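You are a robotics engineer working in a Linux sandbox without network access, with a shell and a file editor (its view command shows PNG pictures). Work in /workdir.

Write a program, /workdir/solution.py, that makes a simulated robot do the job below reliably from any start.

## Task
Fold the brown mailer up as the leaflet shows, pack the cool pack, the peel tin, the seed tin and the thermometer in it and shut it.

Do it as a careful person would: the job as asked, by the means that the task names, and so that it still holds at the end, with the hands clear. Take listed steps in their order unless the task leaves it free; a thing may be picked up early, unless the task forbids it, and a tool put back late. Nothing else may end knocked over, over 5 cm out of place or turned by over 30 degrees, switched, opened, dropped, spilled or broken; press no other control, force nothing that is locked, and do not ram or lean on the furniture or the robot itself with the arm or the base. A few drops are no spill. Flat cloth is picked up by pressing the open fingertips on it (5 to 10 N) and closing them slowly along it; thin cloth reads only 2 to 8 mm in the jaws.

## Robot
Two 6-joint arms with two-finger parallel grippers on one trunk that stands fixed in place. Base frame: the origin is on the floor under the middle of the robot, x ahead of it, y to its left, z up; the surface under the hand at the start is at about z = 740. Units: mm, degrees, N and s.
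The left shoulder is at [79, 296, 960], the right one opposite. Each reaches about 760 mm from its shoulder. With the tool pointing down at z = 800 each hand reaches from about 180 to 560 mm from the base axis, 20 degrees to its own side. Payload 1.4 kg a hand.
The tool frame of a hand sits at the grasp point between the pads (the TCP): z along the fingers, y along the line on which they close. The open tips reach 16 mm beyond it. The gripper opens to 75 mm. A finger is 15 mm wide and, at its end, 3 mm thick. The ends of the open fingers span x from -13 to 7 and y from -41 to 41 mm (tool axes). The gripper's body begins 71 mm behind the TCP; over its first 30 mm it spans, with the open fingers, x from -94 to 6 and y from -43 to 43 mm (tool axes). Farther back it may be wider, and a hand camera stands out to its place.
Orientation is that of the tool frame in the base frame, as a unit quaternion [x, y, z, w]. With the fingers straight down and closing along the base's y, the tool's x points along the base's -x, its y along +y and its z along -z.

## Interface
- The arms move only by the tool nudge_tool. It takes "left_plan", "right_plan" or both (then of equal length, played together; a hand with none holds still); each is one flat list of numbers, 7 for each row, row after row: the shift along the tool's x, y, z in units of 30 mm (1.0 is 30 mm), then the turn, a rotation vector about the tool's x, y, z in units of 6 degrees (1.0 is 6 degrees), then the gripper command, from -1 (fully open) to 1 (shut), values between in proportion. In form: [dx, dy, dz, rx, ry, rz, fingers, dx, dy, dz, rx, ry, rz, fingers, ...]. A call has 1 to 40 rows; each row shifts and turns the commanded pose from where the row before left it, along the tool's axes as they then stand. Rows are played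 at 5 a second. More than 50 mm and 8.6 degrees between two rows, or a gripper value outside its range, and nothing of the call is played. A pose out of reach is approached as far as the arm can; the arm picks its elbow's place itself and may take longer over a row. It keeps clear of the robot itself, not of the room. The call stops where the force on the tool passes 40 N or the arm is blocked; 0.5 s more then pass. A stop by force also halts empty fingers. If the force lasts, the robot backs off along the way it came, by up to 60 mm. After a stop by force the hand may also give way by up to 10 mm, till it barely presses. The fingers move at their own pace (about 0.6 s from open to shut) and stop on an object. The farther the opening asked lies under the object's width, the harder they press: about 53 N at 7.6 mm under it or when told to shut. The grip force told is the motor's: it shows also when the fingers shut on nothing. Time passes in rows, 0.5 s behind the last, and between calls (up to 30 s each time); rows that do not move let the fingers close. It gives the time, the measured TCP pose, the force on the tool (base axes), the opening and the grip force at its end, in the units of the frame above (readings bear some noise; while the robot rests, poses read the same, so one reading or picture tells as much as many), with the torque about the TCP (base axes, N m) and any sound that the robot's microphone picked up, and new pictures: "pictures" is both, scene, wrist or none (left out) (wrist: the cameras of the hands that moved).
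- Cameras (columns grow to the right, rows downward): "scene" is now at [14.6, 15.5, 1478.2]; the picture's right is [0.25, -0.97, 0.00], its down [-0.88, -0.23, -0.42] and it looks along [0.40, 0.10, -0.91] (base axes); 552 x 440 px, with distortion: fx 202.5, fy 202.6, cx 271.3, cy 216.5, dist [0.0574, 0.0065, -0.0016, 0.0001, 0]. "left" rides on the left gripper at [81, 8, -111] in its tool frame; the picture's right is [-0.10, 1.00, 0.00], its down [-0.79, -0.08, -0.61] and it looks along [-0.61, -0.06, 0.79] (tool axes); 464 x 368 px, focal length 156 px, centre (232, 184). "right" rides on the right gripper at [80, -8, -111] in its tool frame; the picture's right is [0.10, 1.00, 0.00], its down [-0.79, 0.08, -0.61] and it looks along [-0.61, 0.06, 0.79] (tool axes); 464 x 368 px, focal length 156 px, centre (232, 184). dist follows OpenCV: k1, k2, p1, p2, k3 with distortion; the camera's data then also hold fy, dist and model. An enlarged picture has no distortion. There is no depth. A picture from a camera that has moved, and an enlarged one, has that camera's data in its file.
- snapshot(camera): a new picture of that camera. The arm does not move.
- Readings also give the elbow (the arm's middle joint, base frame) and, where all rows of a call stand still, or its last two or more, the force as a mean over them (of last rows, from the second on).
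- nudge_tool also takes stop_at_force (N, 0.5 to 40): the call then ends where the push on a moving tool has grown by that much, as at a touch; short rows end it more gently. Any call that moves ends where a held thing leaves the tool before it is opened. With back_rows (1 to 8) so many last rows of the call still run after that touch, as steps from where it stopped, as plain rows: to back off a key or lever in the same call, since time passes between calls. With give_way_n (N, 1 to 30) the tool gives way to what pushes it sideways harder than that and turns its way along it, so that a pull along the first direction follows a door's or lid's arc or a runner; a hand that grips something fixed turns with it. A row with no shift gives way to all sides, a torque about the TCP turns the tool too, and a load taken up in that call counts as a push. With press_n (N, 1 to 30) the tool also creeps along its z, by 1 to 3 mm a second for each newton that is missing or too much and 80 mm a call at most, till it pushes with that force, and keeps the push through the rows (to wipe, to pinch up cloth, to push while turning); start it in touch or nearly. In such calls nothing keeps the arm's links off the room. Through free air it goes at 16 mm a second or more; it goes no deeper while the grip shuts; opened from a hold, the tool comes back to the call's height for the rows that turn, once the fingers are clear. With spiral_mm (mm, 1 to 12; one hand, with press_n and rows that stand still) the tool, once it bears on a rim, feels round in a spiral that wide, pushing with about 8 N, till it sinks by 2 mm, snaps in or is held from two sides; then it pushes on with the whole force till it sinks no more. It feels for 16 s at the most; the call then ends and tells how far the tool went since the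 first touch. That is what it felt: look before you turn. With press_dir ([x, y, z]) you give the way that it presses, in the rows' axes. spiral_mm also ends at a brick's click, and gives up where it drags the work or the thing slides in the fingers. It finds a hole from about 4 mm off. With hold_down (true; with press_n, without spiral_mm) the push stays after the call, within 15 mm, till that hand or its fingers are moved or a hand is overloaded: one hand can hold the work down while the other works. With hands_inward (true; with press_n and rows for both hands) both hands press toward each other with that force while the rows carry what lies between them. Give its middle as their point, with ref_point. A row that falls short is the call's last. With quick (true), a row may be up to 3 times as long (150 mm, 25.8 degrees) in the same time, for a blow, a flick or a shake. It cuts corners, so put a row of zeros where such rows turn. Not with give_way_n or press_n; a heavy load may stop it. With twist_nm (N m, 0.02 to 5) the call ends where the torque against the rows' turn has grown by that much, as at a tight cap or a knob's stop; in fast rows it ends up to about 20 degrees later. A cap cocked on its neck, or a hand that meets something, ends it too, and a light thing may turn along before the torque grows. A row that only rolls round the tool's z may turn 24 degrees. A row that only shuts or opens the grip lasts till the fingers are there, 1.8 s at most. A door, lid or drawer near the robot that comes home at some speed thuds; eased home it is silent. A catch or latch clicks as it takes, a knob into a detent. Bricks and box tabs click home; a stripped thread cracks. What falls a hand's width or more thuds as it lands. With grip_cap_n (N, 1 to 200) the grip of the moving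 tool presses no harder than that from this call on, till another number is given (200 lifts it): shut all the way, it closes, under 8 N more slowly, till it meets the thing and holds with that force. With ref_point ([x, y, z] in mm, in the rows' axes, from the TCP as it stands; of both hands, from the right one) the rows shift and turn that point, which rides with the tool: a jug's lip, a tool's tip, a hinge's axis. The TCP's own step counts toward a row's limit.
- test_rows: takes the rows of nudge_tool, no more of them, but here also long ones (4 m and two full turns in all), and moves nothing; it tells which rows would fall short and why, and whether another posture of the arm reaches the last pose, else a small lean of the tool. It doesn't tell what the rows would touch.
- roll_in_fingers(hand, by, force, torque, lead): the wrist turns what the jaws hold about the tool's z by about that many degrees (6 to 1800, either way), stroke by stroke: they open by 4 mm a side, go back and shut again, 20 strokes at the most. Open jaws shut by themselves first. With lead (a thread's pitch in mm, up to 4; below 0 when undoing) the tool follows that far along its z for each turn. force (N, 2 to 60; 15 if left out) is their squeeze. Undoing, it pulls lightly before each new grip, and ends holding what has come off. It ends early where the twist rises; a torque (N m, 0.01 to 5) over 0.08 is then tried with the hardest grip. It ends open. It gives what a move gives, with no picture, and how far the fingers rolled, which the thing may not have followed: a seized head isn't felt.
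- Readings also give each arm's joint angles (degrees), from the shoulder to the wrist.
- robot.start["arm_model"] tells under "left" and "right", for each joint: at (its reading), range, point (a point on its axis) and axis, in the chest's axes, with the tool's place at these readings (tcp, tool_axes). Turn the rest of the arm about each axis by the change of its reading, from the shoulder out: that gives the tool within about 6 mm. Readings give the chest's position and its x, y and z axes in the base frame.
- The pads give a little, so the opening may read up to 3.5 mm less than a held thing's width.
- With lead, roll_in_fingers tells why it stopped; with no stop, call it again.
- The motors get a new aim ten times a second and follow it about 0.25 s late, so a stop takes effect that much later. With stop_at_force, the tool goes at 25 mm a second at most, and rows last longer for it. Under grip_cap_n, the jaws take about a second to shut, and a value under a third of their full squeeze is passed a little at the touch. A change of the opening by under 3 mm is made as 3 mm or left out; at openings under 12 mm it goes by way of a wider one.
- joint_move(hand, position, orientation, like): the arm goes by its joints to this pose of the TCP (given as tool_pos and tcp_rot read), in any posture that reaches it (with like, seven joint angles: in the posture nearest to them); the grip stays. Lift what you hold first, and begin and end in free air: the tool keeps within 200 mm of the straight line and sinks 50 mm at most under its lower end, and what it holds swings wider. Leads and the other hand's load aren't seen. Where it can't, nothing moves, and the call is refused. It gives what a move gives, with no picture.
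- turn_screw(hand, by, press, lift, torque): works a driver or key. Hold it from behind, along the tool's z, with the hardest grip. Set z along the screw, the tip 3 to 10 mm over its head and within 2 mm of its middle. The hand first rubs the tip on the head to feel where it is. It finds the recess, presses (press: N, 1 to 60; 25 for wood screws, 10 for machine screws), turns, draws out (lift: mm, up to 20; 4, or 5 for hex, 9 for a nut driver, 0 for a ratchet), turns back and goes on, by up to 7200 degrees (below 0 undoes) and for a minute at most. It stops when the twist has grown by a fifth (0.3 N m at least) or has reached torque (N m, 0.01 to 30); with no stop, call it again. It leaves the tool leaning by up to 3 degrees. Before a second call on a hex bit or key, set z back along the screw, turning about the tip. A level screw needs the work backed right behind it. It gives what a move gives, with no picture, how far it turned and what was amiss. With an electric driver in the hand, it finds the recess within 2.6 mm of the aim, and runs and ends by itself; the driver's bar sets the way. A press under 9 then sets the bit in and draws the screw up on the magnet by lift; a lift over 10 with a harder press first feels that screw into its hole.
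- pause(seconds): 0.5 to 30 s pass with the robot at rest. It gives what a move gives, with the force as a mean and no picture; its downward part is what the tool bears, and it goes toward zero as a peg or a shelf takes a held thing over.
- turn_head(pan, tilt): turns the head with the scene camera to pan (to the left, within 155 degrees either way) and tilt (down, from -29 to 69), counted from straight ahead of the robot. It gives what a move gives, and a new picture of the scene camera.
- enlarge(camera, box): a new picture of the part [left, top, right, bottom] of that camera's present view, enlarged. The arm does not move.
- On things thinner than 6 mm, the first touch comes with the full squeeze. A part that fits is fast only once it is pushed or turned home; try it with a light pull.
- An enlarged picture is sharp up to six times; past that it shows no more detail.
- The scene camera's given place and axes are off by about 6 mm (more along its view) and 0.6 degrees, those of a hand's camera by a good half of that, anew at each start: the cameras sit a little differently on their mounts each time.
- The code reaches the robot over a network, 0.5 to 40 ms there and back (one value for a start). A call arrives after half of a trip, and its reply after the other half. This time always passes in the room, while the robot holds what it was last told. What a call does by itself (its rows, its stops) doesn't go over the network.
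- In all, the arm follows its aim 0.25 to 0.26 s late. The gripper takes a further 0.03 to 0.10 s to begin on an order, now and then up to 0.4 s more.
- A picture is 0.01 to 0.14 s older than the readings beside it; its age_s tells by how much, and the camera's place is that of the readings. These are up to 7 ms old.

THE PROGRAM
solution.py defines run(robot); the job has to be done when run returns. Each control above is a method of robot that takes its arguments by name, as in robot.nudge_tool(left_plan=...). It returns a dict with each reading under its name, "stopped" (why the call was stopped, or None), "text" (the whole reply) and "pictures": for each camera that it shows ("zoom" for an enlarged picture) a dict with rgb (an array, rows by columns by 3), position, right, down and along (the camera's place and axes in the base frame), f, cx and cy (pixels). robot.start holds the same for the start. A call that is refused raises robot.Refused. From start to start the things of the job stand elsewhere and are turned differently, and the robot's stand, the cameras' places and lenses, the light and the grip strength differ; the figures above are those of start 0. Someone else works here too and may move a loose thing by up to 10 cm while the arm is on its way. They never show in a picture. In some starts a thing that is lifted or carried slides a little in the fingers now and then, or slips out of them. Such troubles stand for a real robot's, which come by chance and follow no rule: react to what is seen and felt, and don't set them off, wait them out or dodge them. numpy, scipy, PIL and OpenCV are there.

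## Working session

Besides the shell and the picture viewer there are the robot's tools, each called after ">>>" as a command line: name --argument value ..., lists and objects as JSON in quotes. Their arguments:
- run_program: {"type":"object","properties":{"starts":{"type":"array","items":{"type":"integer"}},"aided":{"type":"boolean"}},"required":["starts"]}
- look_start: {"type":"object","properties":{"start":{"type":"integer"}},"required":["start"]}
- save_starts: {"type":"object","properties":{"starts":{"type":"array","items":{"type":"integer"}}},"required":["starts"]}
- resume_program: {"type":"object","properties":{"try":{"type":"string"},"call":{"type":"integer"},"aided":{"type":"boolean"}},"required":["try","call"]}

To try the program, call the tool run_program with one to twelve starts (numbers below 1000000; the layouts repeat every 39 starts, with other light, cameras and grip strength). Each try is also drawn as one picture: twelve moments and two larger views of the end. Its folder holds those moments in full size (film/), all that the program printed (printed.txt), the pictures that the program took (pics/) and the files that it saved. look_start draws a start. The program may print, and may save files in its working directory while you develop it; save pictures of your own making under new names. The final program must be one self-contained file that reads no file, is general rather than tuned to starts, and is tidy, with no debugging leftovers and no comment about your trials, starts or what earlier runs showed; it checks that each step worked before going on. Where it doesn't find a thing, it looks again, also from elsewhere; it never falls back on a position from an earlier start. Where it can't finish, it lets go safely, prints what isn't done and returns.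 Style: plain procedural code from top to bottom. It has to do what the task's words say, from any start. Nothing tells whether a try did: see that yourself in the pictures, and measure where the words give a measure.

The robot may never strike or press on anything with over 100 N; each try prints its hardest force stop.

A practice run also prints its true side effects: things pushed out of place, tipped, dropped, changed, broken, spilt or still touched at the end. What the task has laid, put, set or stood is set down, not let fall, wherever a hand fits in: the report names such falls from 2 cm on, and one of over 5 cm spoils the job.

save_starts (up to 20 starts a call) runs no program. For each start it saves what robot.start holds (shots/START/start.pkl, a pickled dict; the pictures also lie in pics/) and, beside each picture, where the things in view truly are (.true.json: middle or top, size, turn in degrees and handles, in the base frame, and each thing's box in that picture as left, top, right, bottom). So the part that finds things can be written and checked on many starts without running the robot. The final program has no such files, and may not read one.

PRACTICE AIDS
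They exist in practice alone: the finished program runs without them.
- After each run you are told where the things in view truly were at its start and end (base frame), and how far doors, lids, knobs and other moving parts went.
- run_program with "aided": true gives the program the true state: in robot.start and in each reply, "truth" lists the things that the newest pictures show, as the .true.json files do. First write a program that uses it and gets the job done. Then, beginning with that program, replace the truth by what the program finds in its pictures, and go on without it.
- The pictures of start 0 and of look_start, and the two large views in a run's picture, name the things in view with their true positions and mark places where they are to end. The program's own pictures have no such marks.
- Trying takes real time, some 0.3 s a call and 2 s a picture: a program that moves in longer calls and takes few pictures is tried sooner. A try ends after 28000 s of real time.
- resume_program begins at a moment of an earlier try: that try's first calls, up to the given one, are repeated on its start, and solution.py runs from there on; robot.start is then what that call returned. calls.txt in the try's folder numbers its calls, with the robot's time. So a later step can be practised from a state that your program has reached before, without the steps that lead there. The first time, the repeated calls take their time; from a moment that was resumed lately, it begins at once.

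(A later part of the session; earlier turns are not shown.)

```bash
cd /workdir && cat src/g_blank.py src/h_sides.py
```

```text
# ---------------------------------------------------------------- sliding the flat blank

SPOTS = np.array([(s * u, v, CARD) for s in (1, -1) for u, v in
                  ((190, 33), (190, -33), (122, 0), (118, -85), (50, -90), (118, 85), (108, 180), (50, 170), (45, 250))])


def on_the_way(A, B, t):
    return between(A @ shift(MIDDLE), B @ shift(MIDDLE), t) @ shift(-MIDDLE)


def standing(hand, p):
    """Fingers about upright at a point of the table."""
    out = p[:2] - [60, 300 * SIDE[hand]]
    return aim(np.clip((norm(out) - 455) / 4.5, 0, 28), azimuth(out))


def pressing_spots(B):
    """Two spots far apart on the blank that the hands can press, over the table, all the way to B.

    Neither may come so far toward the robot that it alone, should the other slip, would draw the blank off the table.
    """
    paths = np.array([xf(on_the_way(G['B'], B, t), SPOTS) for t in (0, .5, 1)])
    safe = xf(G['B'], MIDDLE)[0] + paths[2, :, 0] - paths[0, :, 0] > min(G['edge'] + 25, xf(G['B'], MIDDLE)[0])
    ease = {h: safe * [min(min(room(h, goal(standing(h, p), p)['T']), (p[0] - G['edge'] - 15) / 2) for p in path)
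                       for path in paths.transpose(1, 0, 2)] for h in SIDE}
    pairs = []
    for i, k in grid(range(len(SPOTS)), range(len(SPOTS))):
        apart, across = norm(SPOTS[i] - SPOTS[k]), (paths[:, i, 1] - paths[:, k, 1]).min()
        least = min(ease['left'][i], ease['right'][k], (across - 120) / 8)
        if apart > 255 and least > 3:
            pairs.append((min(least, 10) + apart / 15 - norm((SPOTS[i] + SPOTS[k]) / 2 - MIDDLE) / 12, i, k))
    return pairs and dict(zip(SIDE, SPOTS[list(max(pairs)[1:])]))


def slide(target):
    """Draws the blank toward the target with two fingertips, as far as one stroke goes."""
    A, turn = G['B'], wrapped(place_of(target)[2] - place_of(G['B'])[2])
    start, end = xf(A, MIDDLE), xf(target, MIDDLE)
    if abs(turn) > 30:
        end[0] = max(end[0], G['edge'] + 125)
    far = start[0] > end[0] + 50  # turned there, it might sweep what stands behind it
    for most, share in (15 if far else 58, 1), (15 if far else 40, 1), (25, 1), (12, 1), (12, .5), (0, .3):
        middle = start + share * 1.08 * (end - start)
        B = pose(rot(UP, np.clip(turn + np.clip(turn, -7, 7), -most, most)) @ A[:3, :3], middle) @ shift(-MIDDLE)
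        spots = pressing_spots(B)
        if spots:
            break
    else:
        raise Unfinished('the blank is out of reach')
    dbg(say('slide', place_of(B), spots))

    def press(hand, t, z=0, force=0, pull=0):
        p, ahead = (xf(on_the_way(A, B, k), spots[hand]) for k in (t, t + .01))
        R = standing(hand, p)
        return goal(R, p + z * UP, lowest(R), pull * (ahead - p) / (norm(ahead - p) + .05) - force * UP)

    travel({h: press(h, 0, 35) for h in SIDE})
    drive({h: [press(h, 0, 7), press(h, 0), press(h, 0, 0, 14)] for h in SIDE}, 10)
    drive({h: [stay(h)] * 3 + [press(h, t, 0, 14, 9) for t in np.linspace(0, 1, 6)] for h in SIDE}, 15, press_n=14)
    dbg(sh('slid', 'left'), sh('slid', 'right'))
    for h in SIDE:
        take_stock(h)
    drive({h: [drawn_back(stay(h), 0, up) for up in (8, 50)] for h in SIDE}, 15)
    G['B'] = on_the_way(A, B, .85)


def lies_at(target, mm, deg):
    return (gap(G['B'] @ shift(MIDDLE / 2), target @ shift(MIDDLE / 2)) < (mm, deg)).all()


# ---------------------------------------------------------------- the front and back walls

def near_side():
    """The axis of the mailer that points at the robot."""
    return np.round(G['B'][:3, :3].T @ [-1, 0, 0] / 1.4)


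def pinch_up(hand, flap, along, length, tilt=40, lean=0):
    """One fingertip in the crease, the other at the flap's edge; the hand tilts and takes the flap up."""
    out = np.array([*PANELS[flap][2], 0])
    crease = np.r_[PANELS[flap][1], CARD] + along * near_side()
    dip, wide = G['dips'].get(flap, -3.7), length + 13

    def way(angle, force=0, z=0, w=0, share=0):
        e = cs(angle) * out + sn(angle) * UP
        R = axes(sn(angle) * out - cs(angle) * UP, near_side()) @ rot([0, -1, 0], lean)
        point = (min(lean, 6), np.sign(R[:, 1] @ e) * (share - .5) * length, 16)
        return at_mailer(R, crease + share * length * e + z * UP, point, -force * UP, w)

    def level(force, z, w=wide):
        return way(dip, force, z - 1.4 - length / 2 * sn(dip), w, .5)

    travel({hand: level(0, 40)})
    drive({hand: [level(0, 8), level(0, 0), level(14, 0)]}, 8)
    rise = bear(hand, 21)
    drive({hand: level(14, rise, 0)}, settle=5, jolts=1, grip_cap_n=13)
    dbg(sh('pinch %.1f' % dip, hand))
    first, angle = width(hand), 0
    for next_angle in 7, .6 * tilt, tilt:
        if width(hand) > length - 14:
            angle = next_angle
            drive({hand: way(angle, 16, rise)}, deg=6, grip_cap_n=13 if angle < 8 else 22)
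            rise += bear(hand, 21) if angle < tilt else 0
    dbg(say('tilted', angle, width(hand)))
    if width(hand) > length - 14:
        call('pause', seconds=3)
        G['folds'][flap] = 19
    G['dips'][flap] = dip + (2 if first < length - 5 else -1.5)
    drive({hand: [way(angle / 2, 10, rise), way(angle / 2, 0, 5)]}, deg=6)
    drive({hand: way(angle / 2, 0, 8, wide)}, settle=1, grip_cap_n=200)
    drive({hand: way(angle / 2, 0, 60, wide)})


def hold(hand, R, spot, force=22, over=110):
    """Presses the mailer down with the shut fingertips, coming in so high over the spot."""
    def press(z, newtons=0):
        return at_mailer(R, spot + z * UP, lowest(R), -newtons * UP)

    travel({hand: [above(stay(hand, w=0), max(over, 150)), press(over)]})
    drive({hand: [press(40), press(10)]}, 25)
    drive({hand: [press(0), press(0, force - 6)]}, 5)
    bear(hand, force)


def let_go(hand, back=0, up=110):
    drive({hand: [drawn_back(stay(hand), 0, 4), drawn_back(stay(hand), back, up)]}, 25)


def poke(wall, r, z, lean, F=(0, 0)):
    """Shut fingers that point in over a wall's crease, their tip r outside it and z over the table."""
    out = np.array([*PANELS[wall][2], 0])
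    crease = np.r_[PANELS[wall][1], 0] - 24 * near_side()  # beside the front wall's thumb notch
    R = axes(-sn(lean) * out - cs(lean) * UP, near_side())
    return at_mailer(R, crease + r * out + z * UP, (0, -3 * np.sign(R[:, 1] @ out), 16), F[0] * out + F[1] * UP)


def behind(wall, angle, r, lean, force=0):
    """The fingertips on the outside of a wall that is folded by that angle."""
    return poke(wall, r * cs(angle) + 1.4 * sn(angle), 1.4 + r * sn(angle) - 1.4 * cs(angle), lean,
                (-force * sn(angle), force * cs(angle)))


def overfold(hand, wall, angles, leans, holder=None):
    """Pushes a wall far past upright and holds it there until the crease has set, so that it springs back upright."""
    def way(angle, force, r=0):
        return behind(wall, angle, r or 50 - angle / 25, np.interp(angle, angles, leans), force)

    drive({hand: [way(a, 1 + a / 25) for a in np.linspace(angles[0], 136, 9)]}, 10)
    drive({hand: [way(*a) for a in np.linspace((136, 6.5), (146, 26 if holder else 20), 18)]}, jolts=3)  # slowly: the ears meet the floor
    if holder:
        let_go(holder, 70, 20)
        drive({hand: way(150, 30)})
    call('pause', seconds=8)
    dbg(peek('peak'))
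    drive({hand: [way(*a) for a in ((135, 5, 43), (120, 3, 41), (100, 1, 39), (80, 0, 38), (70, 0, 38))]}, 15)
    drive({hand: drawn_back(stay(hand), 40, 20)})
    G['folds'].update({wall: 85, **{wall + ' ear' + end: -13 for end in END.values()}})


def raise_back(hand):
    """Gets under the raised tuck flap, lifts the lid to start the back wall's crease, and then folds that wall."""
    hold(OTHER[hand], axes([0, sn(20), -cs(20)], near_side()), (-45 * near_side()[0], -15, CARD))
    travel({hand: poke('back', 250, 50, 57)})
    if fold('back') < 28:
        r = 167.5 + 31 * cs(fold('tuck'))
        drive({hand: [poke('back', *a) for a in ((234, 10, 57), (r + 5, 10, 57), (r + 1, 27, 68))]}, 10)
        drive({hand: [behind('back', a, r + 1, 80) for a in (17, 32, 46, 60, 40, 20)]}, 20)
        drive({hand: [poke('back', r, 34, 72), poke('back', 152, 28, 72)]}, 15)  # under the lid, which by now stands by itself
        dbg(peek('under'))
        drive({hand: [behind('back', a, r, 80) for a, r in ((23, 152), (33, 150), (32, 110))]}, 20)
        drive({hand: [behind('back', a, 105 + a / 6, 80, 2) for a in (45, 60, 70, 80)]}, 20)
        dbg(peek('up'))
        drive({hand: [behind('back', a, 112, 80) for a in (60, 40)]}, 25)
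    drive({hand: poke('back', 90, 24, 68)}, 25)
    drive({hand: poke('back', 43, 22, 68)}, 12)
    overfold(hand, 'back', [35, 50, 80, 146], [68, 76, 76, 45], OTHER[hand])
    G['folds']['lid'] = -25
    drive({hand: poke('back', 200, 70, 57)})


def raise_front(hand):
    travel({hand: poke('front', 85, 50, 50)})
    hold(OTHER[hand], axes([0, sn(7), -cs(7)], near_side()) @ rot([0, -1, 0], 12), (0, 13, CARD), 18, 260)
    drive({hand: [poke('front', 70, 10, 50), poke('front', 46, 10, 50)]}, 10)
    overfold(hand, 'front', [20, 50, 140], [50, 60, 60])
    let_go(OTHER[hand], up=260)
    travel({OTHER[hand]: above(home(OTHER[hand], 0), 260)})


def draw_round(target):
    """Takes the front wall between the fingers and draws the mailer over the table to the target."""
    A, hand = G['B'], 'left' if G['B'][0, 0] > 0 else 'right'
    R = axes(-UP, [-SIDE[hand], 0, 0]) @ rot([0, -1, 0], 18)

    def grip(t, z, w):
        return moved(goal(R, [0, -57, z], w=w), on_the_way(A, target, t))

    travel({hand: [above(stay(hand), 260), grip(0, 260, 38)], OTHER[hand]: home(OTHER[hand], 0, 450)})
    drive({hand: grip(0, 85, 38)})
    drive({hand: grip(0, 25, 38)}, 20)
    drive({hand: grip(0, 25, 0)}, settle=3)
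    if not 1 < width(hand) < 6:
        raise Stopped('the wall is not in the fingers')
    drive({hand: [grip(t, 27, 0) for t in np.linspace(0, 1, 8)]}, 20, 5, settle=1)
    mailer_is_at(target)
    drive({hand: [grip(1, 25, 0), grip(1, 25, 38)]}, settle=2)
    drive({hand: grip(1, 120, 38)})
# ---------------------------------------------------------------- the ears and the side walls
# From here on the front wall faces the robot; s is 1 for the right side and -1 for the left.

HAND = {1: 'right', -1: 'left'}
FRONT = np.array([0, -1, 0])


def hold_floor(s):
    """The other hand holds the mailer down for work on side s."""
    hold(HAND[-s], rot([0, 1, 0], -14 * s) @ axes([0, sn(22), -cs(22)], FRONT), (-37 * s, -12, CARD), 20)


def from_side(s, lean, yaw):
    """Fingers that point in from side s, turned by yaw toward the back."""
    return axes([-s * sn(lean) * cs(yaw), sn(lean) * sn(yaw), -cs(lean)], FRONT)


def fold_ear(s, wall):
    hand, e, W = HAND[s], PANELS[wall][2][1], frames(G['folds'])[wall]
    ear = wall + ' ear' + END[s]
    first, clear, yaws = (-20, 8, [8, 40]) if wall == 'back' else (min(fold(ear), -14), 18, [0, 10])

    def way(angle, r=28, force=0, z=20, off=0):
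        along, away = np.array([s * cs(angle), 0, sn(angle)]), np.array([s * sn(angle), 0, -cs(angle)])
        p = xf(W, [90 * s, (56.5 + z) * e, 1.4] + r * along + (7 + off) * away)
        F = [-force * s * sn(min(angle, 90)), -force * e * cs(min(angle, 90)), 0]
        return at_mailer(from_side(s, 57, np.interp(angle, [30, 145], yaws)), [*p[:2], z], TIP, F)

    travel({hand: way(first, 80, 0, 45, clear)})
    drive({hand: [way(first, r, 0, 20, clear) for r in (60, 40)] + [way(a, 38 - a / 9, .5 + a / 70) for a in range(0, 101, 20)]
           + [way(120, 30, 2.5), way(135, 36, 3.5), way(146, 42, 4.5)]}, 12)
    call('pause', seconds=6)
    dbg(peek('ear'))
    drive({hand: [way(125, 32), way(95), way(75, off=25, z=25), way(75, off=60, z=55)]}, 20)
    G['folds'][ear] = 85


def straighten(s, wall):
    """Pushes the front or back wall upright again by its end."""
    e = PANELS[wall][2][1]

    def way(u, off, z=34, force=0):
        return at_mailer(from_side(s, 60, -8 if e > 0 else 20), [u * s, (64.5 + off) * e, z], TIP, [0, -force * e, 0])

    travel({HAND[s]: way(150, 20, 55)})
    drive({HAND[s]: [way(120, 20), way(83, 20), way(83, -3, force=2)]}, 12, settle=1)
    drive({HAND[s]: [way(83, 12), way(150, 12, 55)]}, 20)
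    G['folds'][wall] = 85


def at_side(s, r, z, lean, F=(0, 0), w=0, tip=0):
    """The inner fingertip r outside the side wall's crease and z over the table; or the point so far inward of it."""
    R = rot([0, s, 0], lean) @ axes([0, sn(20), -cs(20)], FRONT)
    return at_mailer(R, [(93.2 + r) * s, -14, z], (0, -(w / 2 + tip) * s * np.sign(R[0, 1]), 16), [s * F[0], 0, F[1]], w)


def on_inner(s, outer, top, inner, d, lean, force=0, w=0, tip=3, drag=0):
    """A fingertip on the inner wall, d from its crease, when the side's three creases are folded by these angles."""
    angles = np.cumsum([outer, top, inner, -90])
    r, z = np.array([cs(angles), sn(angles)]) @ [58.1, 6.8, d, 1.4]
    return at_side(s, r, 1.4 + z, lean, np.array([cs(angles), sn(angles)]) @ [0, 0, drag, -force], w, tip)


def crease_side(s):
    """Lifts the side by its inner wall, and then pushes close to the narrow top, which would else stay unfolded."""
    hand = HAND[s]
    travel({hand: at_side(s, 150, 50, 55)})
    drive({hand: [at_side(s, r, 11, 55, tip=3) for r in (132, 104)]}, 10)
    drive({hand: [on_inner(s, a, 0, 20 + .3 * a, 37 + a / 15, 60, 1 + a / 50) for a in (10, 25, 40, 55, 70, 50, 25)]}, 15)
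    dbg(peek('rest'))
    drive({hand: [on_inner(s, a, 0, 20, 10, 60, a / 30, 25) for a in (20, 40, 60, 75, 88)]}, 12)
    dbg(peek('up'))
    drive({hand: [on_inner(s, 90, a, 25 + a / 4, 10 + a / 20, 56 - a / 2, 4 + a / 16, 25, 3 - a / 28, a / 16) for a in (20, 40, 60, 80)]}, 4, 4, 2)
    dbg(sh('top', hand), peek('top'))
    drive({hand: [on_inner(s, 90, 35, 15, 13, 35, 0, 25), on_inner(s, 65, 20, 15, 13, 50, 0, 30), at_side(s, 50, 90, 55, w=70)]}, 12)
    dbg(peek('rest'))


def roll_side(s, grip):
    """One finger raises and backs the outer wall, the other rolls the inner wall over the ears until its tabs are home."""
    hand = HAND[s]

    def backing(outer, lean, w):
        return at_side(s, 46 * cs(outer) + 1.4 * sn(outer), 46 * sn(outer), lean, (-outer / 30, 0), w, -w)

    def rolling(angle, d, lean, force):
        return at_side(s, d * cs(angle), 61.5 + d * sn(angle), lean, (0, -force), (1 - d * cs(angle)) / cs(lean))

    travel({hand: drawn_back(backing(35, 58, 70), 40)})
    drive({hand: [backing(*a) for a in ((35, 58, 70), (55, 58, 70), (72, 55, 66), (89, 50, 60))]}, 12)
    dbg(peek('up'))
    drive({hand: [rolling(*a) for a in ((153, 43, 44, 2), (170, 40, 32, 4), (195, 41, 18, 4), (222, 44, 4, 3))]}, 6, 4)
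    dbg(peek('222'))
    drive({hand: [rolling(*a) for a in ((232, 41, 0, 0), (240, 36, 0, 0))]}, 4, 4, 1)
    dbg(sh('240', hand), peek('240'))
    drive({hand: at_side(s, -8.2, 36, 0, w=9.6)}, 1.5, settle=2)  # rising, for the tabs ride over the floor
    dbg(sh('shut', hand), peek('shut'))
    drive({hand: stay(hand, w=0)}, settle=2)
    drive({hand: stay(hand)}, settle=3, grip_cap_n=grip)  # a light grip is only to be had by way of a hard one
    dbg(sh('cap', hand), peek('cap'))
    drive({hand: [at_side(s, -8.2, z, 0, (0, -force), tip=4.8) for z, force in ((30, 8), (27, 14), (24, 19), (21, 22))]}, 1, settle=2)
    dbg(sh('seat', hand), peek('seat'))
    drive({hand: [stay(hand, F=np.zeros(3), w=18), at_side(s, -18, 27, 0, w=30)]}, 10, settle=2, grip_cap_n=200)
    drive({hand: at_side(s, -18, 85, 0, w=30)})
    G['folds'].update({'outer' + END[s]: 90, 'top' + END[s]: 85, 'inner' + END[s]: 95})


def press_home(s):
    """Presses on the top of a rolled side wall, which drives its tabs through their slots."""
    hand = HAND[s]
    travel({hand: at_side(s, -5, 85, 0)}, settle=2)
    drive({hand: [at_side(s, -5, 66, 0), at_side(s, -5, 62, 0, (0, -17))]}, 5, settle=1)
    bear(hand, 23)
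    dbg(sh('press', hand), peek('press'))
    drive({hand: at_side(s, -5, 110, 0)})
```

```bash
cd /workdir && cat src/f_things.py src/z_run.py
```

```text
# ---------------------------------------------------------------- finding the things to be packed

THINGS = {'cool pack': (84, 50, 18), 'peel tin': (46, 46, 18), 'seed tin': (46, 46, 18), 'thermometer': (60, 32, 16)}


def outline(name, margin, z):
    """Points round a thing at a height, by so many millimetres outside it."""
    length, breadth, _ = THINGS[name]
    P = np.c_[cs(np.arange(5, 360, 10)), sn(np.arange(5, 360, 10))]
    if length > breadth:
        P /= (P ** 10).sum(1)[:, None] ** .1
    return np.c_[P * [length / 2 + margin, breadth / 2 + margin], np.full(len(P), z)]


def likeness(name, t, J, px):
    """How much each pixel looks like the thing (blue, orange, gold, or colourless print), and how unlike what is round it."""
    warm, red = t[..., 1], t[..., 1] / 2 - t[..., 2]
    if name == 'peel tin':
        xx, xy, yy = (blur(j, px) for j in J)
        crossing = np.sqrt(np.maximum(xx + yy - np.hypot(xx - yy, 2 * xy), 0))
        coloured, dark = np.clip((abs(warm) - .15) / .12, 0, 1), np.clip((-blur(t[..., 0], px) - .45) / .25, 0, 1)
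        busy = np.clip(np.sqrt(J[0] + J[2]) / .04 - .4, 0, 1.5)
        return np.tanh(crossing / .05) - 2 * coloured - 2 * dark, busy * (1 - blur(coloured, 1))
    orange = np.clip((red - .33) / .12, 0, 1)
    like = {'cool pack': np.clip((-warm - .25) / .2, 0, 1), 'thermometer': orange,
            'seed tin': np.clip((warm - .55) / .15, 0, 1) * (1 - 2 * orange)}[name]
    return like, like.clip(0)


def fit_thing(p, name, middle, reach, z=0, ruled_out=()):
    """The place (x, y, yaw) near the middle that looks most like the thing standing at that height, and its score."""
    t, (length, breadth, height) = against_table(p), THINGS[name]
    J, px = edge_tensor(t), p['f'] / norm(p['pose'][:3, 3] - [*middle, TABLE])
    like, unlike = likeness(name, t, J, 4 * px)
    inside = np.concatenate([outline(name, margin, z + height)[::step] for margin, step in ((-3, 2), (-8, 3), (-14, 4))])
    around = outline(name, 16, z + 9)[::2]

    def rough(places):
        return gathered(p, like, inside, places) - gathered(p, unlike, around, places)

    def score(places):
        top, foot = (project(p, placed(outline(name, 0, z + h), places)) for h in (height - 1, 1))
        along = np.roll(top, 1, 1) - np.roll(top, -1, 1)
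        out = along @ [[0, 1], [-1, 0]] / (norm(along, axis=2, keepdims=True) + 1e-6)
        out *= np.sign(((top - top.mean(1, keepdims=True)) * out).sum(2, keepdims=True)) * (1 + 1.5 * px)
        limb = np.where(((foot - top) * out).sum(2, keepdims=True) > 0, foot, top)
        if name == 'peel tin':
            return rough(places) + np.tanh(edge_strength(J, top, along) / .05).mean(1)
        return rough(places) + (sample(like, limb - out) - sample(unlike, limb + out)).mean(1)

    places = grid(*(np.arange(m - r, m + r + 1, 6) for m, r in zip(middle, np.broadcast_to(reach, 2))), [0])
    for place in ruled_out:
        places = places[norm(places[:, :2] - place[:2], axis=1) > 55]
    turns = np.arange(0, 180, 20) if length > breadth else [0]
    places = (places[np.argsort(rough(places))[-300:], None] + np.outer(turns, UP)).reshape(-1, 3)
    for step in 2.5, 1, .4:
        near = np.arange(-3, 4) * step
        places = places[score(places).argmax()] + grid(near, near, 2 * near if length > breadth else [0])
    scores = score(places)
    return places[scores.argmax()], scores.max()


def in_mailer(place):
    return (abs(xf(inv(G['B']), [*place[:2], TABLE])[:2]) < (86, 56)).all()


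def rest_height(name, place):
    """How high over the table a thing stands at a place: on the mailer's floor, or on what is packed there."""
    below = [p[3] + THINGS[other][2] for other, p in G['things'].items()
             if other in G['packed'] and other != name and norm(p[:2] - place[:2]) < 30]
    return max(below, default=CARD * in_mailer(place))


def seen_near(name, place):
    """Takes a close look for a thing round a place, and notes it if it is there."""
    z = rest_height(name, place)
    place, score = fit_thing(zoom([*place[:2], TABLE + z], 150), name, place[:2], 50, z)
    dbg(score < 1.2 and say(name, 'score %.2f' % score))
    if score > 1:
        G['things'][name] = np.r_[place, z]
        dbg(report_item(name))
    return score > 1


def find(name):
    """Finds a thing where it was last, or else anywhere on the table, with the hands out of the way."""
    if name in G['things'] and seen_near(name, G['things'][name]):
        return
    for out in 460, 310, 390:
        go_home(out=out)
        p, likely = overview(), []
        for _ in range(4):
            likely.append(fit_thing(p, name, (460, 0), (290, 620), 0, likely)[0])
            if seen_near(name, likely[-1]):
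                return
    raise Unfinished(f'the {name} is not to be found')


# ---------------------------------------------------------------- moving the things

def jaws(place, toward, lean, w, lift=0):
    """The hand astride a thing that stands at a place (x, y, yaw, height), or so much higher."""
    return goal(aim(lean, toward), [*place[:2], TABLE + place[3] + 12.5 + lift], (-2, 0, 9), w=w)


def obstacles(name):
    """Points on the raised parts of the mailer and on the other things."""
    card = xf(G['B'], card_points(G['folds'], 9))
    things = [placed(outline(other, margin, p[3] + THINGS[other][2]), p[None, :3])[0]
              for other, p in G['things'].items() if other != name for margin in (0, -10)]
    return np.concatenate([card[card[:, 2] > TABLE + 8]] + things)


def clearance(g, points):
    """How near the fingers and the gripper's body come to the points."""
    x, y, z = xf(inv(g['T']), points).T
    back, thick = (np.interp(-z, [-16, 0, 20, 33, 56], sizes) for sizes in ([6, 15, 38, 50, 92], [3, 5.5, 10, 16, 28]))
    fingers = np.max([x - 6.5, -back - x, abs(y) - g['w'] / 2 - thick, g['w'] / 2 - abs(y), z - 16], 0)
    body = np.max([x - np.where(z < -96, 97, 6.5), -94 - x, abs(y) - 50, z + 56], 0)
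    return min(fingers.min(), body.min())


def choose_grip(name, targets, leans, slack):
    """The hand, the way that it points, its lean and its opening that best take a thing, and the target to set it down at.

    A target is x, y, yaw, height and how much it is to be shunned. A grip that has failed twice here is left out.
    """
    (length, breadth, _), place, points = THINGS[name], G['things'][name], obstacles(name)
    if length > breadth:
        towards = [(place[2] + turn + off, off) for turn in (0, 180) for off in (0, -12, 12, -25, 25, -35, 35)]
    else:
        towards = [(toward, 0) for toward in range(0, 360, 15)]
    grips = []
    for hand, lean in product(SIDE, leans):
        ease = np.array([min(14, *(room(hand, jaws(t, t[2], lean, 0, lift)['T']) for lift in (0, 80))) for t in targets])
        k = np.argmax(np.where(ease > 2.5, ease - targets[:, 4], -np.inf))
        for toward, off in towards:
            g = jaws(place, toward, lean, min(75, breadth + slack + abs(off)))
            reach = min(ease[k], room(hand, g['T']), room(hand, shift(40 * UP) @ g['T']))
            clear = min(clearance(g, points), 12) if reach > 2.5 else 0
            tried = sum(h == hand and max(norm(p - place[:2]), abs(wrapped(t - toward)), abs(a - lean)) < 18 for p, h, t, a in G['grips'])
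            if clear > 0 and tried < 2:
                worth = reach + 1.5 * clear - abs(off) / 3 - abs(lean - 25) / 10 + 5 * (SIDE[hand] * place[1] > 0) - 4 * tried
                grips.append((worth - targets[k, 4], hand, toward, off, lean, g['w'], targets[k, :4]))
    return max(grips, key=lambda grip: grip[0])[1:] if grips else None


def carry_over(hand, start, end):
    """Carries a thing level and low over the table; to and from the folded mailer it goes high and clear of the lid."""
    shoulder, middle, way = np.array([60, 300 * SIDE[hand], 0]), G['B'][:3, 3], []
    a, b = (xf(g['T'], g['point']) for g in (start, end))
    rolls = [wrapped(azimuth(-g['T'][:, 0]) - azimuth(p - shoulder)) for g, p in ((start, a), (end, b))]
    for t in np.linspace(0, 1, 13):
        p = a + t * (b - a)
        if fold('front') > 30 and 0 < t < 1:
            u, v, z = xf(inv(G['B']), p)
            p = xf(G['B'], [u, min(v, 5 + 1.5 * max(abs(u) - 190, 0)), z])
        turn = azimuth(p - shoulder) + np.interp(t, [.25, .8], rolls) - azimuth(-end['T'][:, 0])
        p[2] = TABLE + np.interp(norm((p - middle)[:2]), [170, 240], [100 if fold('front') > 30 else 48, 48])
        way.append(goal(rot(UP, turn) @ end['T'][:3, :3], p, end['point']))
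    drive({hand: way}, 40, 7.5, carrying=True)


def set_down(hand, name, g):
    drive({hand: [moved(g, shift(18 * UP)), moved(g, shift(-1.5 * UP))]}, 10, settle=1, carrying=True)
    dbg(sh('down', hand))
    drive({hand: dict(g, w=THINGS[name][1] + 9)}, settle=2, grip_cap_n=200)
    drive({hand: [drawn_back(stay(hand), 10, 18), above(drawn_back(stay(hand), 25), 110)]}, 20)


def still_there(hand, name, mm):
    """A thing's place as the hand's camera shows it; it has to be within so many millimetres of the one known."""
    place = G['things'][name]
    seen, score = fit_thing(hand_view(hand), name, place[:2], 60, place[3])
    dbg(say('near', seen - place[:3], '%.2f' % score))
    if score < .7 or norm(seen[:2] - place[:2]) > mm:
        raise Stopped('the thing is no longer there')
    return np.r_[seen, place[3]]


def move_thing(name, targets, leans):
    """Takes a thing to one of the targets; tells whether there was a grip for that."""
    grip = choose_grip(name, targets, leans, 28) or choose_grip(name, targets, leans, 12)
    dbg(say('grip', name, grip))
    if not grip:
        return False
    (hand, toward, off, lean, w, target), place, breadth = grip, G['things'][name], THINGS[name][1]
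    G['grips'].append((place[:2], hand, toward, lean))
    travel({hand: [above(stay(hand, w=w), 150), jaws(place, toward, lean, w, 75)]}, settle=1)
    place = G['things'][name] = still_there(hand, name, 25)
    if THINGS[name][0] > breadth:
        toward += wrapped(place[2] + off - toward, 180)
    drive({hand: jaws(place, toward, lean, w, 25)}, 15)
    still_there(hand, name, 18)
    drive({hand: jaws(place, toward, lean, w)}, 15)
    if where(hand)[2, 3] > stay(hand)['T'][2, 3] + 6:
        raise Stopped('a finger stands on something')
    drive({hand: stay(hand, w=0)}, settle=5, grip_cap_n=30)
    dbg(sh('holds', hand))
    if not breadth - 6 < width(hand) < breadth + 5:
        raise Stopped('a bad grip')
    start, end = stay(hand), jaws(target, target[2], lean, 0)
    try:
        carry_over(hand, start, end)
        call('pause', seconds=.5)
        held = xf(where(hand), start['point']) - (TABLE + 12.5) * UP
        seen, score = fit_thing(hand_view(hand), name, held[:2], 15, held[2])
        slid = np.clip((seen[:2] - held[:2]) @ [cs(target[2]), sn(target[2])], -12, 12) * (score > .6)
        dbg(say('in hand', seen[:2] - held[:2], '%.2f' % score, width(hand)))
        if width(hand) < breadth - 8:
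            raise Stopped('the thing has slipped out')
        G['things'][name] = target
        set_down(hand, name, moved(end, shift([-slid * cs(target[2]), -slid * sn(target[2]), 0])))
    except Stopped:
        if width(hand) > breadth - 8 and stay(hand)['w'] == 0:
            G['things'][name] = place
            carry_over(hand, stay(hand), start)
            set_down(hand, name, start)
        raise
    return True


def park(name, keep_clear):
    """Sets a thing down at its side of the table, away from the others and from the points to be kept clear."""
    s = np.sign(G['things'][name][1])
    spots = grid(np.arange(max(G['edge'] + 60, 330), 600, 30), s * np.array([400, 445, 490]), [0, 60, -60], [0])
    others = np.array([p[:2] for other, p in G['things'].items() if other != name])
    crowded = np.maximum(115 - norm(spots[:, None, :2] - others, axis=2).min(1), 90 - norm(spots[:, None, :2] - keep_clear, axis=2).min(1))
    shunned = norm(spots[:, :2] - (420, 400 * s), axis=1) / 15 + crowded.clip(0) + abs(spots[:, 2]) / 15
    if not move_thing(name, np.c_[spots, shunned][crowded < max(20, crowded.min() + 5)], range(-40, 51, 10)):
        raise Unfinished(f'the {name} is out of reach')


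def pack(name, u, base=None):
    """Packs a thing on the floor of the mailer, or on another thing."""
    spot = G['things'][base][:2] if base else xf(G['B'], [u, 5, 0])[:2]
    G['laid'] = None
    if move_thing(name, np.r_[spot, place_of(G['B'])[2] + 90, rest_height(name, spot), 0][None], (20, 25, 30)):
        G['laid'] = name
    elif in_mailer(G['things'][name]):  # too close to a wall for the fingers
        G['packed'].add(name)
    else:
        park(name, G['B'][None, :2, 3])
# ---------------------------------------------------------------- the job

def until(what, done, act, free=None, tries=5):
    """Does a step and looks at what came of it, until it is done; a mailer that has strayed is first drawn back."""
    dbg(mark(what))
    for tried in range(tries + 1):
        try:
            if tried:
                look(free)
            if done():
                return
            if tried < tries:
                dbg(tried and say('AGAIN', what))
                if 'work place' in G and fold('lid') < 12 and not lies_at(G['work place'], 28, 7):
                    dbg(say('AGAIN: strayed', place_of(G['B'])))
                    draw_round(G['work place'])
                else:
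                    act()
                go_home()
        except Stopped as why:
            dbg(say('FAILED', what, why))
            if not withdraw():
                raise Unfinished(f'{what}: {why}') from None
    raise Unfinished(what)


def begin():
    """Finds the table and the blank, and calibrates on it."""
    go_home(out=480)
    head = call('turn_head', pan=0, tilt=60)['pictures']['scene']
    G['head'] = dict(head, pose=camera(head), size=np.array(head['rgb'].shape[1::-1]))
    p = overview()
    survey_table(p)
    search_mailer(p, 180)
    look()
    until('finding out where the hands are', lambda: G['rounds'], lambda: calibrate(FIRST_VIEWS))


def lay_out():
    """Moves the things out of the way and slides the blank crosswise before the robot."""
    s = 1 if abs(wrapped(place_of(G['B'])[2])) < 90 else -1
    target = flat(max(350, G['edge'] + 75), -60 * s, 90 - 90 * s)
    swept = np.concatenate([xf(on_the_way(G['B'], target, t), card_points({}, 27))[:, :2] for t in np.linspace(0, 1, 9)])
    until('finding the things', lambda: len(G['things']) == len(THINGS), lambda: [find(name) for name in THINGS])

    def aside(name):
        place = G['things'][name]
        near = norm([place[0] - 60, abs(place[1]) - 300]) < 560
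        return near and abs(place[1]) > 345 and norm(swept - place[:2], axis=1).min() > 40 + THINGS[name][0] / 2

    for name in sorted(THINGS, key=lambda name: -abs(G['things'][name][1])):
        until(f'moving the {name} aside', lambda: find(name) or aside(name), lambda: park(name, swept), tries=5)
    until('sliding the blank into place', lambda: lies_at(target, 20, 7), lambda: slide(target), tries=10)
    until('finding out where the hands are', lambda: len(G['rounds']) > 1, lambda: calibrate(SECOND_VIEWS))


def long_walls():
    lid_hand = 'left' if near_side()[0] < 0 else 'right'
    until('lifting the front wall', lambda: fold('front') > 13, lambda: pinch_up(OTHER[lid_hand], 'front', 35, 58), {'front': (0, 45)}, 6)
    until('lifting the tuck flap', lambda: fold('tuck') > 15, lambda: pinch_up(lid_hand, 'tuck', 0, 52.5), {'tuck': (0, 60)}, 6)
    until('folding the back wall up', lambda: fold('back') > 79, lambda: raise_back(lid_hand),
          {'back': (0, 100), 'lid': (-45, 45), 'tuck': (0, 60)})
    until('folding the front wall up', lambda: fold('front') > 83, lambda: raise_front(OTHER[lid_hand]),
          {'front': (10, 100), 'back': (65, 100), 'lid': (-45, 20)})
    target = flat(max(390, G['edge'] + 75), 0, -90)
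    until('turning the mailer to face the robot', lambda: lies_at(target, 18, 6), lambda: draw_round(target),
          {'front': (65, 100), 'back': (65, 100), 'lid': (-45, 20), 'tuck': (0, 60), 'front ear left': (-50, 0), 'front ear right': (-50, 0)})
    G['work place'] = target


def ears(s):
    names = {wall: wall + ' ear' + END[s] for wall in ('back', 'front')}

    def act():
        hold_floor(s)
        for wall, name in names.items():
            if fold(name) < 72:
                fold_ear(s, wall)
        go_home(HAND[s])
        let_go(HAND[-s])

    until(f'folding the{END[s]} ears in', lambda: min(map(fold, names.values())) >= 72, act,
          {'front': (60, 100), 'back': (60, 100), 'lid': (-45, 20), **dict.fromkeys(names.values(), (-50, 110))})


def side(s):
    outer, top, inner = (name + END[s] for name in ('outer', 'top', 'inner'))
    until(f'lifting the{END[s]} inner wall', lambda: fold(inner) > 12, lambda: pinch_up(HAND[s], inner, 10, 55.4, 32, 20), {inner: (0, 45)}, 6)

    def act():
        hold_floor(s)
        for wall in 'back', 'front':
            if fold(wall) < 84:
                straighten(s, wall)
        sprung_open = fold(outer) >= 35
        if not sprung_open:
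            crease_side(s)
        roll_side(s, 23 if sprung_open else 16)
        press_home(s)
        go_home(HAND[s])
        let_go(HAND[-s])

    until(f'folding the{END[s]} side wall', lambda: fold(outer) > 82 and fold(top) + fold(inner) > 165, act,
          {'front': (70, 100), 'back': (70, 100), 'lid': (-45, 20), outer: (0, 92), top: (0, 95), inner: (0, 105)})


def packing():
    for name, u, base in (('cool pack', -32, None), ('peel tin', 32, None), ('seed tin', 0, 'peel tin'), ('thermometer', 0, 'cool pack')):
        def packed():
            find(name)
            P = xf(inv(G['B']), placed(outline(name, 0, 0), G['things'][name][None, :3])[0])
            clear = abs(P[:, 0]).max() < 76 and -48 < P[:, 1].min() and P[:, 1].max() < 60  # of the wings and the tuck flap
            return clear and G['laid'] == name or name in G['packed']

        until(f'packing the {name}', packed, lambda: pack(name, u, base), tries=8)
        G['packed'].add(name)


def closing():
    for s in END:
        wing = 'wing' + END[s]
        until(f'folding the{END[s]} wing', lambda: fold(wing) > 82, lambda: fold_wing(s), {'lid': (-45, 40), 'tuck': (0, 60), wing: (0, 120)})
    until('folding the tuck flap', lambda: fold('tuck') > 38, fold_tuck, {'lid': (-30, 40), 'tuck': (0, 80)})
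    until('shutting the lid', lambda: lid_from_side() > 85, shut_lid, {'lid': (-10, 91), 'tuck': (0, 100)}, 9)


STEPS = {'finding the mailer': begin, 'laying it out': lay_out, 'the front and back walls': long_walls,
         'the right ears': lambda: ears(1), 'the left ears': lambda: ears(-1),
         'the right side wall': lambda: side(1), 'the left side wall': lambda: side(-1),
         'packing': packing, 'shutting the mailer': closing}


def run(robot):
    G.update(robot=robot, reply=robot.start, eye=np.eye(4), B=flat(400, 0, 0), folds={}, things={}, packed=set(),
             laid=None, grips=[], rounds=[], ends=[], dips={})
    dbg(log('start', robot.start))
    for hand in SIDE:
        G[hand] = dict(goal=goal(np.eye(3), UP, w=75), errors=np.zeros(21), trailing=np.zeros(6))
        take_stock(hand)
    for i, step in enumerate(STEPS.values()):
        try:
            step()
        except (Stopped, Unfinished) as why:
            withdraw()
            print(f'Gave up at {why}. Not done:', ', '.join(list(STEPS)[i:]))
            return
    print('The mailer is folded, packed and shut.')
```

```bash
cd /workdir && cat src/a_base.py src/c_arm.py
```

```text
"""Folds the brown mailer up, packs the four things in it and shuts it."""
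import re
from contextlib import suppress
from itertools import product

import cv2
import numpy as np
from numpy.linalg import inv, norm
from scipy.ndimage import map_coordinates
from scipy.optimize import least_squares
from scipy.spatial.transform import Rotation

G = {}  # what is known of the robot, the mailer and the things
UP = np.array([0, 0, 1.0])


class Stopped(Exception):
    """A move was cut short, or did not have its effect; the step is to be tried again."""


class Unfinished(Exception):
    """A step cannot be brought off."""


# ---------------------------------------------------------------- geometry

def sn(deg):
    return np.sin(np.radians(deg))


def cs(deg):
    return np.cos(np.radians(deg))


def azimuth(v):
    return np.degrees(np.arctan2(v[1], v[0]))


def wrapped(deg, period=360):
    return (deg + period / 2) % period - period / 2


def rot(axis, deg):
    x, y, z = np.asarray(axis, float) / norm(axis)
    K = np.array([[0, -z, y], [z, 0, -x], [-y, x, 0]])
    return np.eye(3) + sn(deg) * K + (1 - cs(deg)) * K @ K


def rotvec(R):
    return Rotation.from_matrix(R).as_rotvec()


def pose(R, p):
    T = np.eye(4)
    T[:3, :3], T[:3, 3] = R, p
    return T


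def shift(p):
    return pose(np.eye(3), p)


def twist(x):
    return pose(Rotation.from_rotvec(x[3:]).as_matrix(), x[:3])


def xf(T, points):
    return np.asarray(points, float) @ T[:3, :3].T + T[:3, 3]


def between(A, B, t):
    turn = Rotation.from_rotvec(t * rotvec(A[:3, :3].T @ B[:3, :3])).as_matrix()
    return pose(A[:3, :3] @ turn, A[:3, 3] + t * (B[:3, 3] - A[:3, 3]))


def gap(A, B):
    """How many millimetres and degrees two poses lie apart."""
    return np.array([norm(A[:3, 3] - B[:3, 3]), np.degrees(norm(rotvec(A[:3, :3].T @ B[:3, :3])))])


# ---------------------------------------------------------------- the arms

SIDE = {'left': 1, 'right': -1}
OTHER = {'left': 'right', 'right': 'left'}
TIP = np.array([0, 0, 16.0])
LIMITS = np.array([[-148, 173], [-88, 118], [2, 175], [-88, 88], [2, 178], [-118, 118]])
STIFFNESS = np.array([200, 330, 250, 27, 30, 10]) * np.pi / 180  # N m per degree
PLAY = np.array([.12, .3, .12, .55, .6, .55])  # degrees by which friction makes a joint trail
SAG = np.array([0, .02, .13, .55, .7, 1.0])  # degrees per N m of weight that the readings do not show
MASSES = np.array([0, 1.4, 1.0, .45, .4, .7])
MOUNT = {'left': twist(np.array([80.45, 7.72, -111.41, -.496, -.5476, 1.6018])),
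         'right': twist(np.array([80.48, -7.76, -110.64, -.5337, -.4833, 1.4155]))}
HAND_CORNERS = np.array([(x, s * y, z) for s in (-1, 1) for x, y, z in ((6, 40, 16), (-92, 56, -56), (-94, 56, -101), (97, 20, -96),
                                                                        (97, 20, -130), (-80, 50, -200), (-8, 50, -200))])


def forward(hand, q):
    """The tool's pose, and a point and the direction of each joint's axis."""
    s = SIDE[hand]
    points = np.array([[60, 300 * s, 919], [80, 300 * s, 960], [80, 300 * s, 1224],
                       [20, 300 * s, 1469], [-19.5, 300 * s, 1543], [20, 300 * s, 1543]])
    joints = np.array([[0, 0, -s], [0, 1, 0], [0, 1, 0], [0, 1, 0], [-s, 0, 0], [0, 1, 0]])
    T, P, A = np.eye(4), [], []
    for point, joint, angle in zip(points, joints, q):
        P.append(xf(T, point))
        A.append(T[:3, :3] @ joint)
        R = rot(joint, angle)
        T = T @ pose(R, point - R @ point)
    return T @ pose([[1, 0, 0], [0, 0, -s], [0, s, 0]], [64, 133.7 * s, 1543]), np.array(P), np.array(A)


def inverse(hand, T):
    """The joint angles, elbow up, and how far they are from their limits: below 0 is out of reach."""
    s, x, z = SIDE[hand], T[:3, 0], T[:3, 2]
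    wrist = T[:3, 3] - 166.3 * z - 44 * x - [60, 300 * s, 960]
    q1 = azimuth(wrist)
    out, across = np.array([cs(q1), sn(q1), 0]), np.array([-sn(q1), cs(q1), 0])
    pitch = azimuth([z[2], z @ out]) % 360
    r, h = wrist @ out - 20 - 74 * sn(pitch), wrist[2] - 74 * cs(pitch)
    upper, fore = 264, np.hypot(245, 60)
    bend = np.degrees(np.arccos(np.clip((r * r + h * h - upper ** 2 - fore ** 2) / (2 * upper * fore), -1, 1)))
    q2 = azimuth([h, r]) - azimuth([upper + fore * cs(bend), fore * sn(bend)])
    q3 = bend + azimuth([245, 60])
    q5 = np.degrees(np.arccos(np.clip(-s * (z @ across), -1, 1)))
    axis5 = out * cs(pitch) - UP * sn(pitch)
    q = np.array([-s * q1, q2, q3, pitch - q2 - q3, q5, azimuth([axis5 @ x, -s * (np.cross(axis5, x) @ z)])])
    return q, min((q - LIMITS[:, 0]).min(), (LIMITS[:, 1] - q).min(), (upper + fore - 12 - np.hypot(r, h)) / 2)


def room(hand, T):
    """How far a pose is from the arm's limits, the robot's stand and the upper arm; below 0 it cannot be taken."""
    (q, spare), P = inverse(hand, T), xf(T, HAND_CORNERS)
    x, y, z = ((P - [60, 300 * SIDE[hand], 960]) @ rot(UP, -SIDE[hand] * q[0]) - [20, 0, 0]).T
    upper_arm = np.hypot(x * cs(q[1]) - z.clip(-15) * sn(q[1]), y) - 55
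    return min(spare, np.maximum(P[:, 0] - 167, P[:, 2] - 885).min() / 2, upper_arm.min() / 2)


def weight_torques(hand, q):
    T, P, A = forward(hand, q)
    centres = np.array([P[0], (P[1] + P[2]) / 2, (P[2] + P[3]) / 2, P[4], P[5], xf(T, [-35, 0, -100])])
    return np.array([np.cross(9.8e-3 * MASSES[j:] @ (centres[j:] - P[j]), -UP) @ A[j] for j in range(6)])


def joint_errors(errors, torques):
    """An arm's errors: six joint offsets, six of its camera's mount, six additions to the sag, three of its shoulder."""
    return errors[:6] + (SAG + errors[12:18]) * torques


def true_pose(hand, errors, q, torques):
    return shift(errors[18:]) @ forward(hand, q + joint_errors(errors, torques))[0]


def mount(hand, errors):
    return MOUNT[hand] @ twist(np.r_[errors[6:9], np.radians(errors[9:12])])


def reading(hand):
    return pose(Rotation.from_quat(G['reply'][hand + '_tcp_rot']).as_matrix(), G['reply'][hand + '_tool_pos'])


def joints_for(hand, T):
    """The joint readings at which the hand truly has that pose."""
    errors = G[hand]['errors']
    q = inverse(hand, shift(-errors[18:]) @ T)[0]
    return q - joint_errors(errors, weight_torques(hand, q))


def where(hand):
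    """The hand's true pose."""
    q = inverse(hand, reading(hand))[0]
    return true_pose(hand, G[hand]['errors'], q, weight_torques(hand, q))


def width(hand):
    return G['reply'][hand + '_grip_width']


# ---------------------------------------------------------------- moving
# A goal holds a hand's pose T, the point of the tool that does the work, the force F there and the opening w.

def call(name, **arguments):
    try:
        reply = getattr(G['robot'], name)(**arguments)
    except G['robot'].Refused as why:
        for hand in SIDE:
            take_stock(hand)
        raise Stopped(why) from None
    if 'left_tool_pos' in reply:
        G['reply'] = reply
    dbg(log(name, reply, args=arguments))
    return reply


def axes(z, x):
    """Tool axes with the fingers along z and the camera's side as near to x as can be."""
    z = np.array(z, float) / norm(z)
    x = x - z * (z @ x)
    return np.array([x / norm(x), np.cross(z, x) / norm(x), z]).T


def aim(lean, toward):
    """Fingers leant from straight down toward an azimuth, the camera trailing."""
    return rot(UP, toward) @ rot([0, -1, 0], lean) @ np.diag([-1, 1, -1])


def lowest(R):
    """The lowest point of the shut fingertips."""
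    corners = np.array([(x, y, 16) for x in (-6, 6.5) for y in (-3, 3)])
    return corners[corners @ R[2] < (corners @ R[2]).min() + 1].mean(0)


def goal(R, p, point=TIP, F=(0, 0, 0), w=0):
    point = np.array(point, float)
    return dict(T=pose(R, p - R @ point), point=point, F=np.array(F, float), w=w)


def moved(g, T):
    return dict(g, T=T @ g['T'], F=T[:3, :3] @ g['F'])


def at_mailer(*arguments, **named):
    """A goal given in the mailer's frame."""
    return moved(goal(*arguments, **named), G['B'])


def stay(hand, **changes):
    return dict(G[hand]['goal'], **changes)


def drawn_back(g, mm, up=0):
    return dict(moved(g, shift(up * UP - mm * g['T'][:3, 2])), F=np.zeros(3))


def take_stock(hand):
    """After a stop the robot aims the hand at where it is."""
    G[hand].update(goal=stay(hand, T=where(hand), F=np.zeros(3)), sent=reading(hand), q=inverse(hand, reading(hand))[0])


def in_reach(hand, g):
    """The goal, tilted about its working point by the least that brings it within the arm's range."""
    p = xf(g['T'], g['point'])

    def spare(T):
        return min(room(hand, T) + 2, room(hand, forward(hand, joints_for(hand, T))[0]))

    for tilt in range(0, 41, 2):
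        turns = [rot([cs(a), sn(a), 0], tilt) for a in range(0, 360 if tilt else 1, 45)]
        T = max((pose(R, p - R @ p) @ g['T'] for R in turns), key=spare)
        if spare(T) > 2:
            dbg(tilt and say('TILTED', hand, tilt))
            return dict(g, T=T)
    raise Stopped('out of reach')


def blend(hand, a, b, t, by_joints):
    g = {k: a[k] + t * (b[k] - a[k]) for k in ('point', 'F', 'w')}
    if by_joints and t < 1:
        qa, qb = inverse(hand, a['T'])[0], inverse(hand, b['T'])[0]
        return in_reach(hand, dict(g, T=forward(hand, qa + t * (qb - qa))[0]))
    return dict(g, T=between(a['T'] @ shift(a['point']), b['T'] @ shift(b['point']), t) @ shift(-g['point']))


def command(hand, g):
    """The pose to ask for so that the goal comes true, in spite of the joints' errors, softness and friction."""
    arm, q = G[hand], joints_for(hand, g['T'])
    T, P, A = forward(hand, q)
    torques = (np.cross((xf(T, g['point']) - P) / 1e3, g['F']) * A).sum(1)
    arm.update(trailing=np.clip(arm['trailing'] + (q - arm['q']) / .4, -1, 1), q=q)
    return forward(hand, q + torques / STIFFNESS + PLAY * arm['trailing'])[0]


def rows_to(goals, mm, deg, by_joints):
    """The rows that take each hand from its last goal to the one given."""
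    rows = {hand: [] for hand in goals}
    steps = max(max(*gap(stay(h)['T'], g['T']) / (mm, deg), norm(g['F'] - stay(h)['F']) / 8, 1) for h, g in goals.items())
    for t in np.linspace(0, 1, int(np.ceil(steps)) + 1)[1:]:
        now = {h: blend(h, stay(h), g, t, by_joints) for h, g in goals.items()}
        asked = {h: command(h, g) for h, g in now.items()}
        parts = int(max(max(gap(G[h]['sent'], T) / (48, 8.4)) for h, T in asked.items())) + 1
        for h, T in asked.items():
            poses = [between(G[h]['sent'], T, k / parts) for k in range(parts + 1)]
            for D in (inv(A) @ B for A, B in zip(poses, poses[1:])):
                rows[h].append([*D[:3, 3] / 30, *np.degrees(rotvec(D[:3, :3])) / 6, np.clip(1 - now[h]['w'] / 37.5, -1, 1)])
            G[h]['sent'] = T
    for h, g in goals.items():
        G[h]['goal'] = g
    return rows


def drive(ways, mm=30, deg=7, settle=0, by_joints=False, carrying=False, jolts=0, **options):
    """Takes the hands through their goals together, so many mm and degrees a row.

    Raises Stopped at a stop; but it goes on where card merely leaves the fingers, after so many jolts,
    and once where a way by the joints falls short.
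    """
    ways = {h: [in_reach(h, g) for g in (way if isinstance(way, list) else [way])] for h, way in ways.items()}
    pressing = {h: stay(h) for h in SIDE if h not in ways and norm(stay(h)['F'])}
    rows, ends = {h: [] for h in ways}, []
    for i in range(max(map(len, ways.values()))):
        for h, more in rows_to({h: way[min(i, len(way) - 1)] for h, way in ways.items()}, mm, deg, by_joints).items():
            rows[h] += more
        ends.append(len(rows[h]))
    rows = {h: r + [[0] * 6 + r[-1][6:]] * settle for h, r in rows.items()}
    for first in range(0, ends[-1] + settle, 40):
        reply = call('nudge_tool', **{h + '_plan': np.ravel(r[first:first + 40]).tolist() for h, r in rows.items()}, **options)
        why = reply['stopped'] or ''
        short = [h for h in ways if h + ' hand out of reach' in reply['text']]
        for h in SIDE if why else short:
            take_stock(h)
        row = re.search(r'row (\d+)', why)
        detour = short and by_joints and not why and jolts == 0
        if 'left the tool' in why and not carrying or why and jolts > 0 or detour:
            done = np.searchsorted(ends, first + (int(row[1]) if row else 40))
            rest = {h: way[min(done, len(way) - 1):] for h, way in ways.items()}
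            return drive({**rest, **pressing}, mm, deg, settle, by_joints, jolts=jolts - 1, **options)
        if why or short:
            raise Stopped(why or 'out of reach')


def travel(ways, **options):
    drive(ways, 42, 7.5, by_joints=True, **options)


def bear(hand, newtons):
    """Corrects the hand's height until it presses down that hard; returns by how much."""
    total = 0
    for _ in range(3):
        excess = G['reply'][hand + '_contact_force'][2] - newtons
        if abs(excess) > 3.5 and excess * total >= 0:  # not to and fro: the joints' friction turns round with the hand
            rise = np.clip(excess / 3, -4, 4)
            drive({hand: moved(stay(hand), shift(rise * UP))})
            total += rise
    return total


def above(g, height):
    """The goal with the fingertips lifted to that height over the table."""
    return dict(moved(g, shift((TABLE + height - xf(g['T'], TIP)[2]) * UP)), F=np.zeros(3))


def home(hand, w=75, out=310):
    return goal(aim(20, (out - 390) * .44 * SIDE[hand]), [295, out * SIDE[hand], 890], w=w)


def go_home(*hands, out=310):
    """Takes the hands out of the head camera's view of the work."""
    travel({h: home(h, stay(h)['w'], out) for h in hands or SIDE})
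    for h in hands or SIDE:  # rows add up from the robot's own aim, which stops and shortfalls change: set it anew
        T = G[h]['sent']
        call('joint_move', hand=h, position=T[:3, 3].tolist(), like=G['reply'][h + '_joint angles'],
             orientation=Rotation.from_matrix(T[:3, :3]).as_quat().tolist())


def withdraw():
    """After a mishap: lets go, and draws the hands back and up and home; tells whether they got there."""
    low = [h for h in SIDE if gap(stay(h)['T'], home(h)['T'])[0] > 60]
    for h in low:
        with suppress(Stopped):
            drive({h: stay(h, F=np.zeros(3), w=max(width(h) + 12, stay(h)['w']) if width(h) > 1 else 0)}, grip_cap_n=200)
    for back, up, apart in (60, 15, 0), (60, 15, 8), (20, 70, 20), (0, 120, 40):
        for h in list(low):
            with suppress(Stopped):
                g = moved(drawn_back(stay(h), back, up), shift([0, apart * SIDE[h], 0]))
                drive({h: [g, above(g, max(150, xf(g['T'], TIP)[2] - TABLE))]})
                low.remove(h)
        with suppress(Stopped):
            if not low:
                go_home()
                return True
        low = low or list(SIDE)
    return False
```

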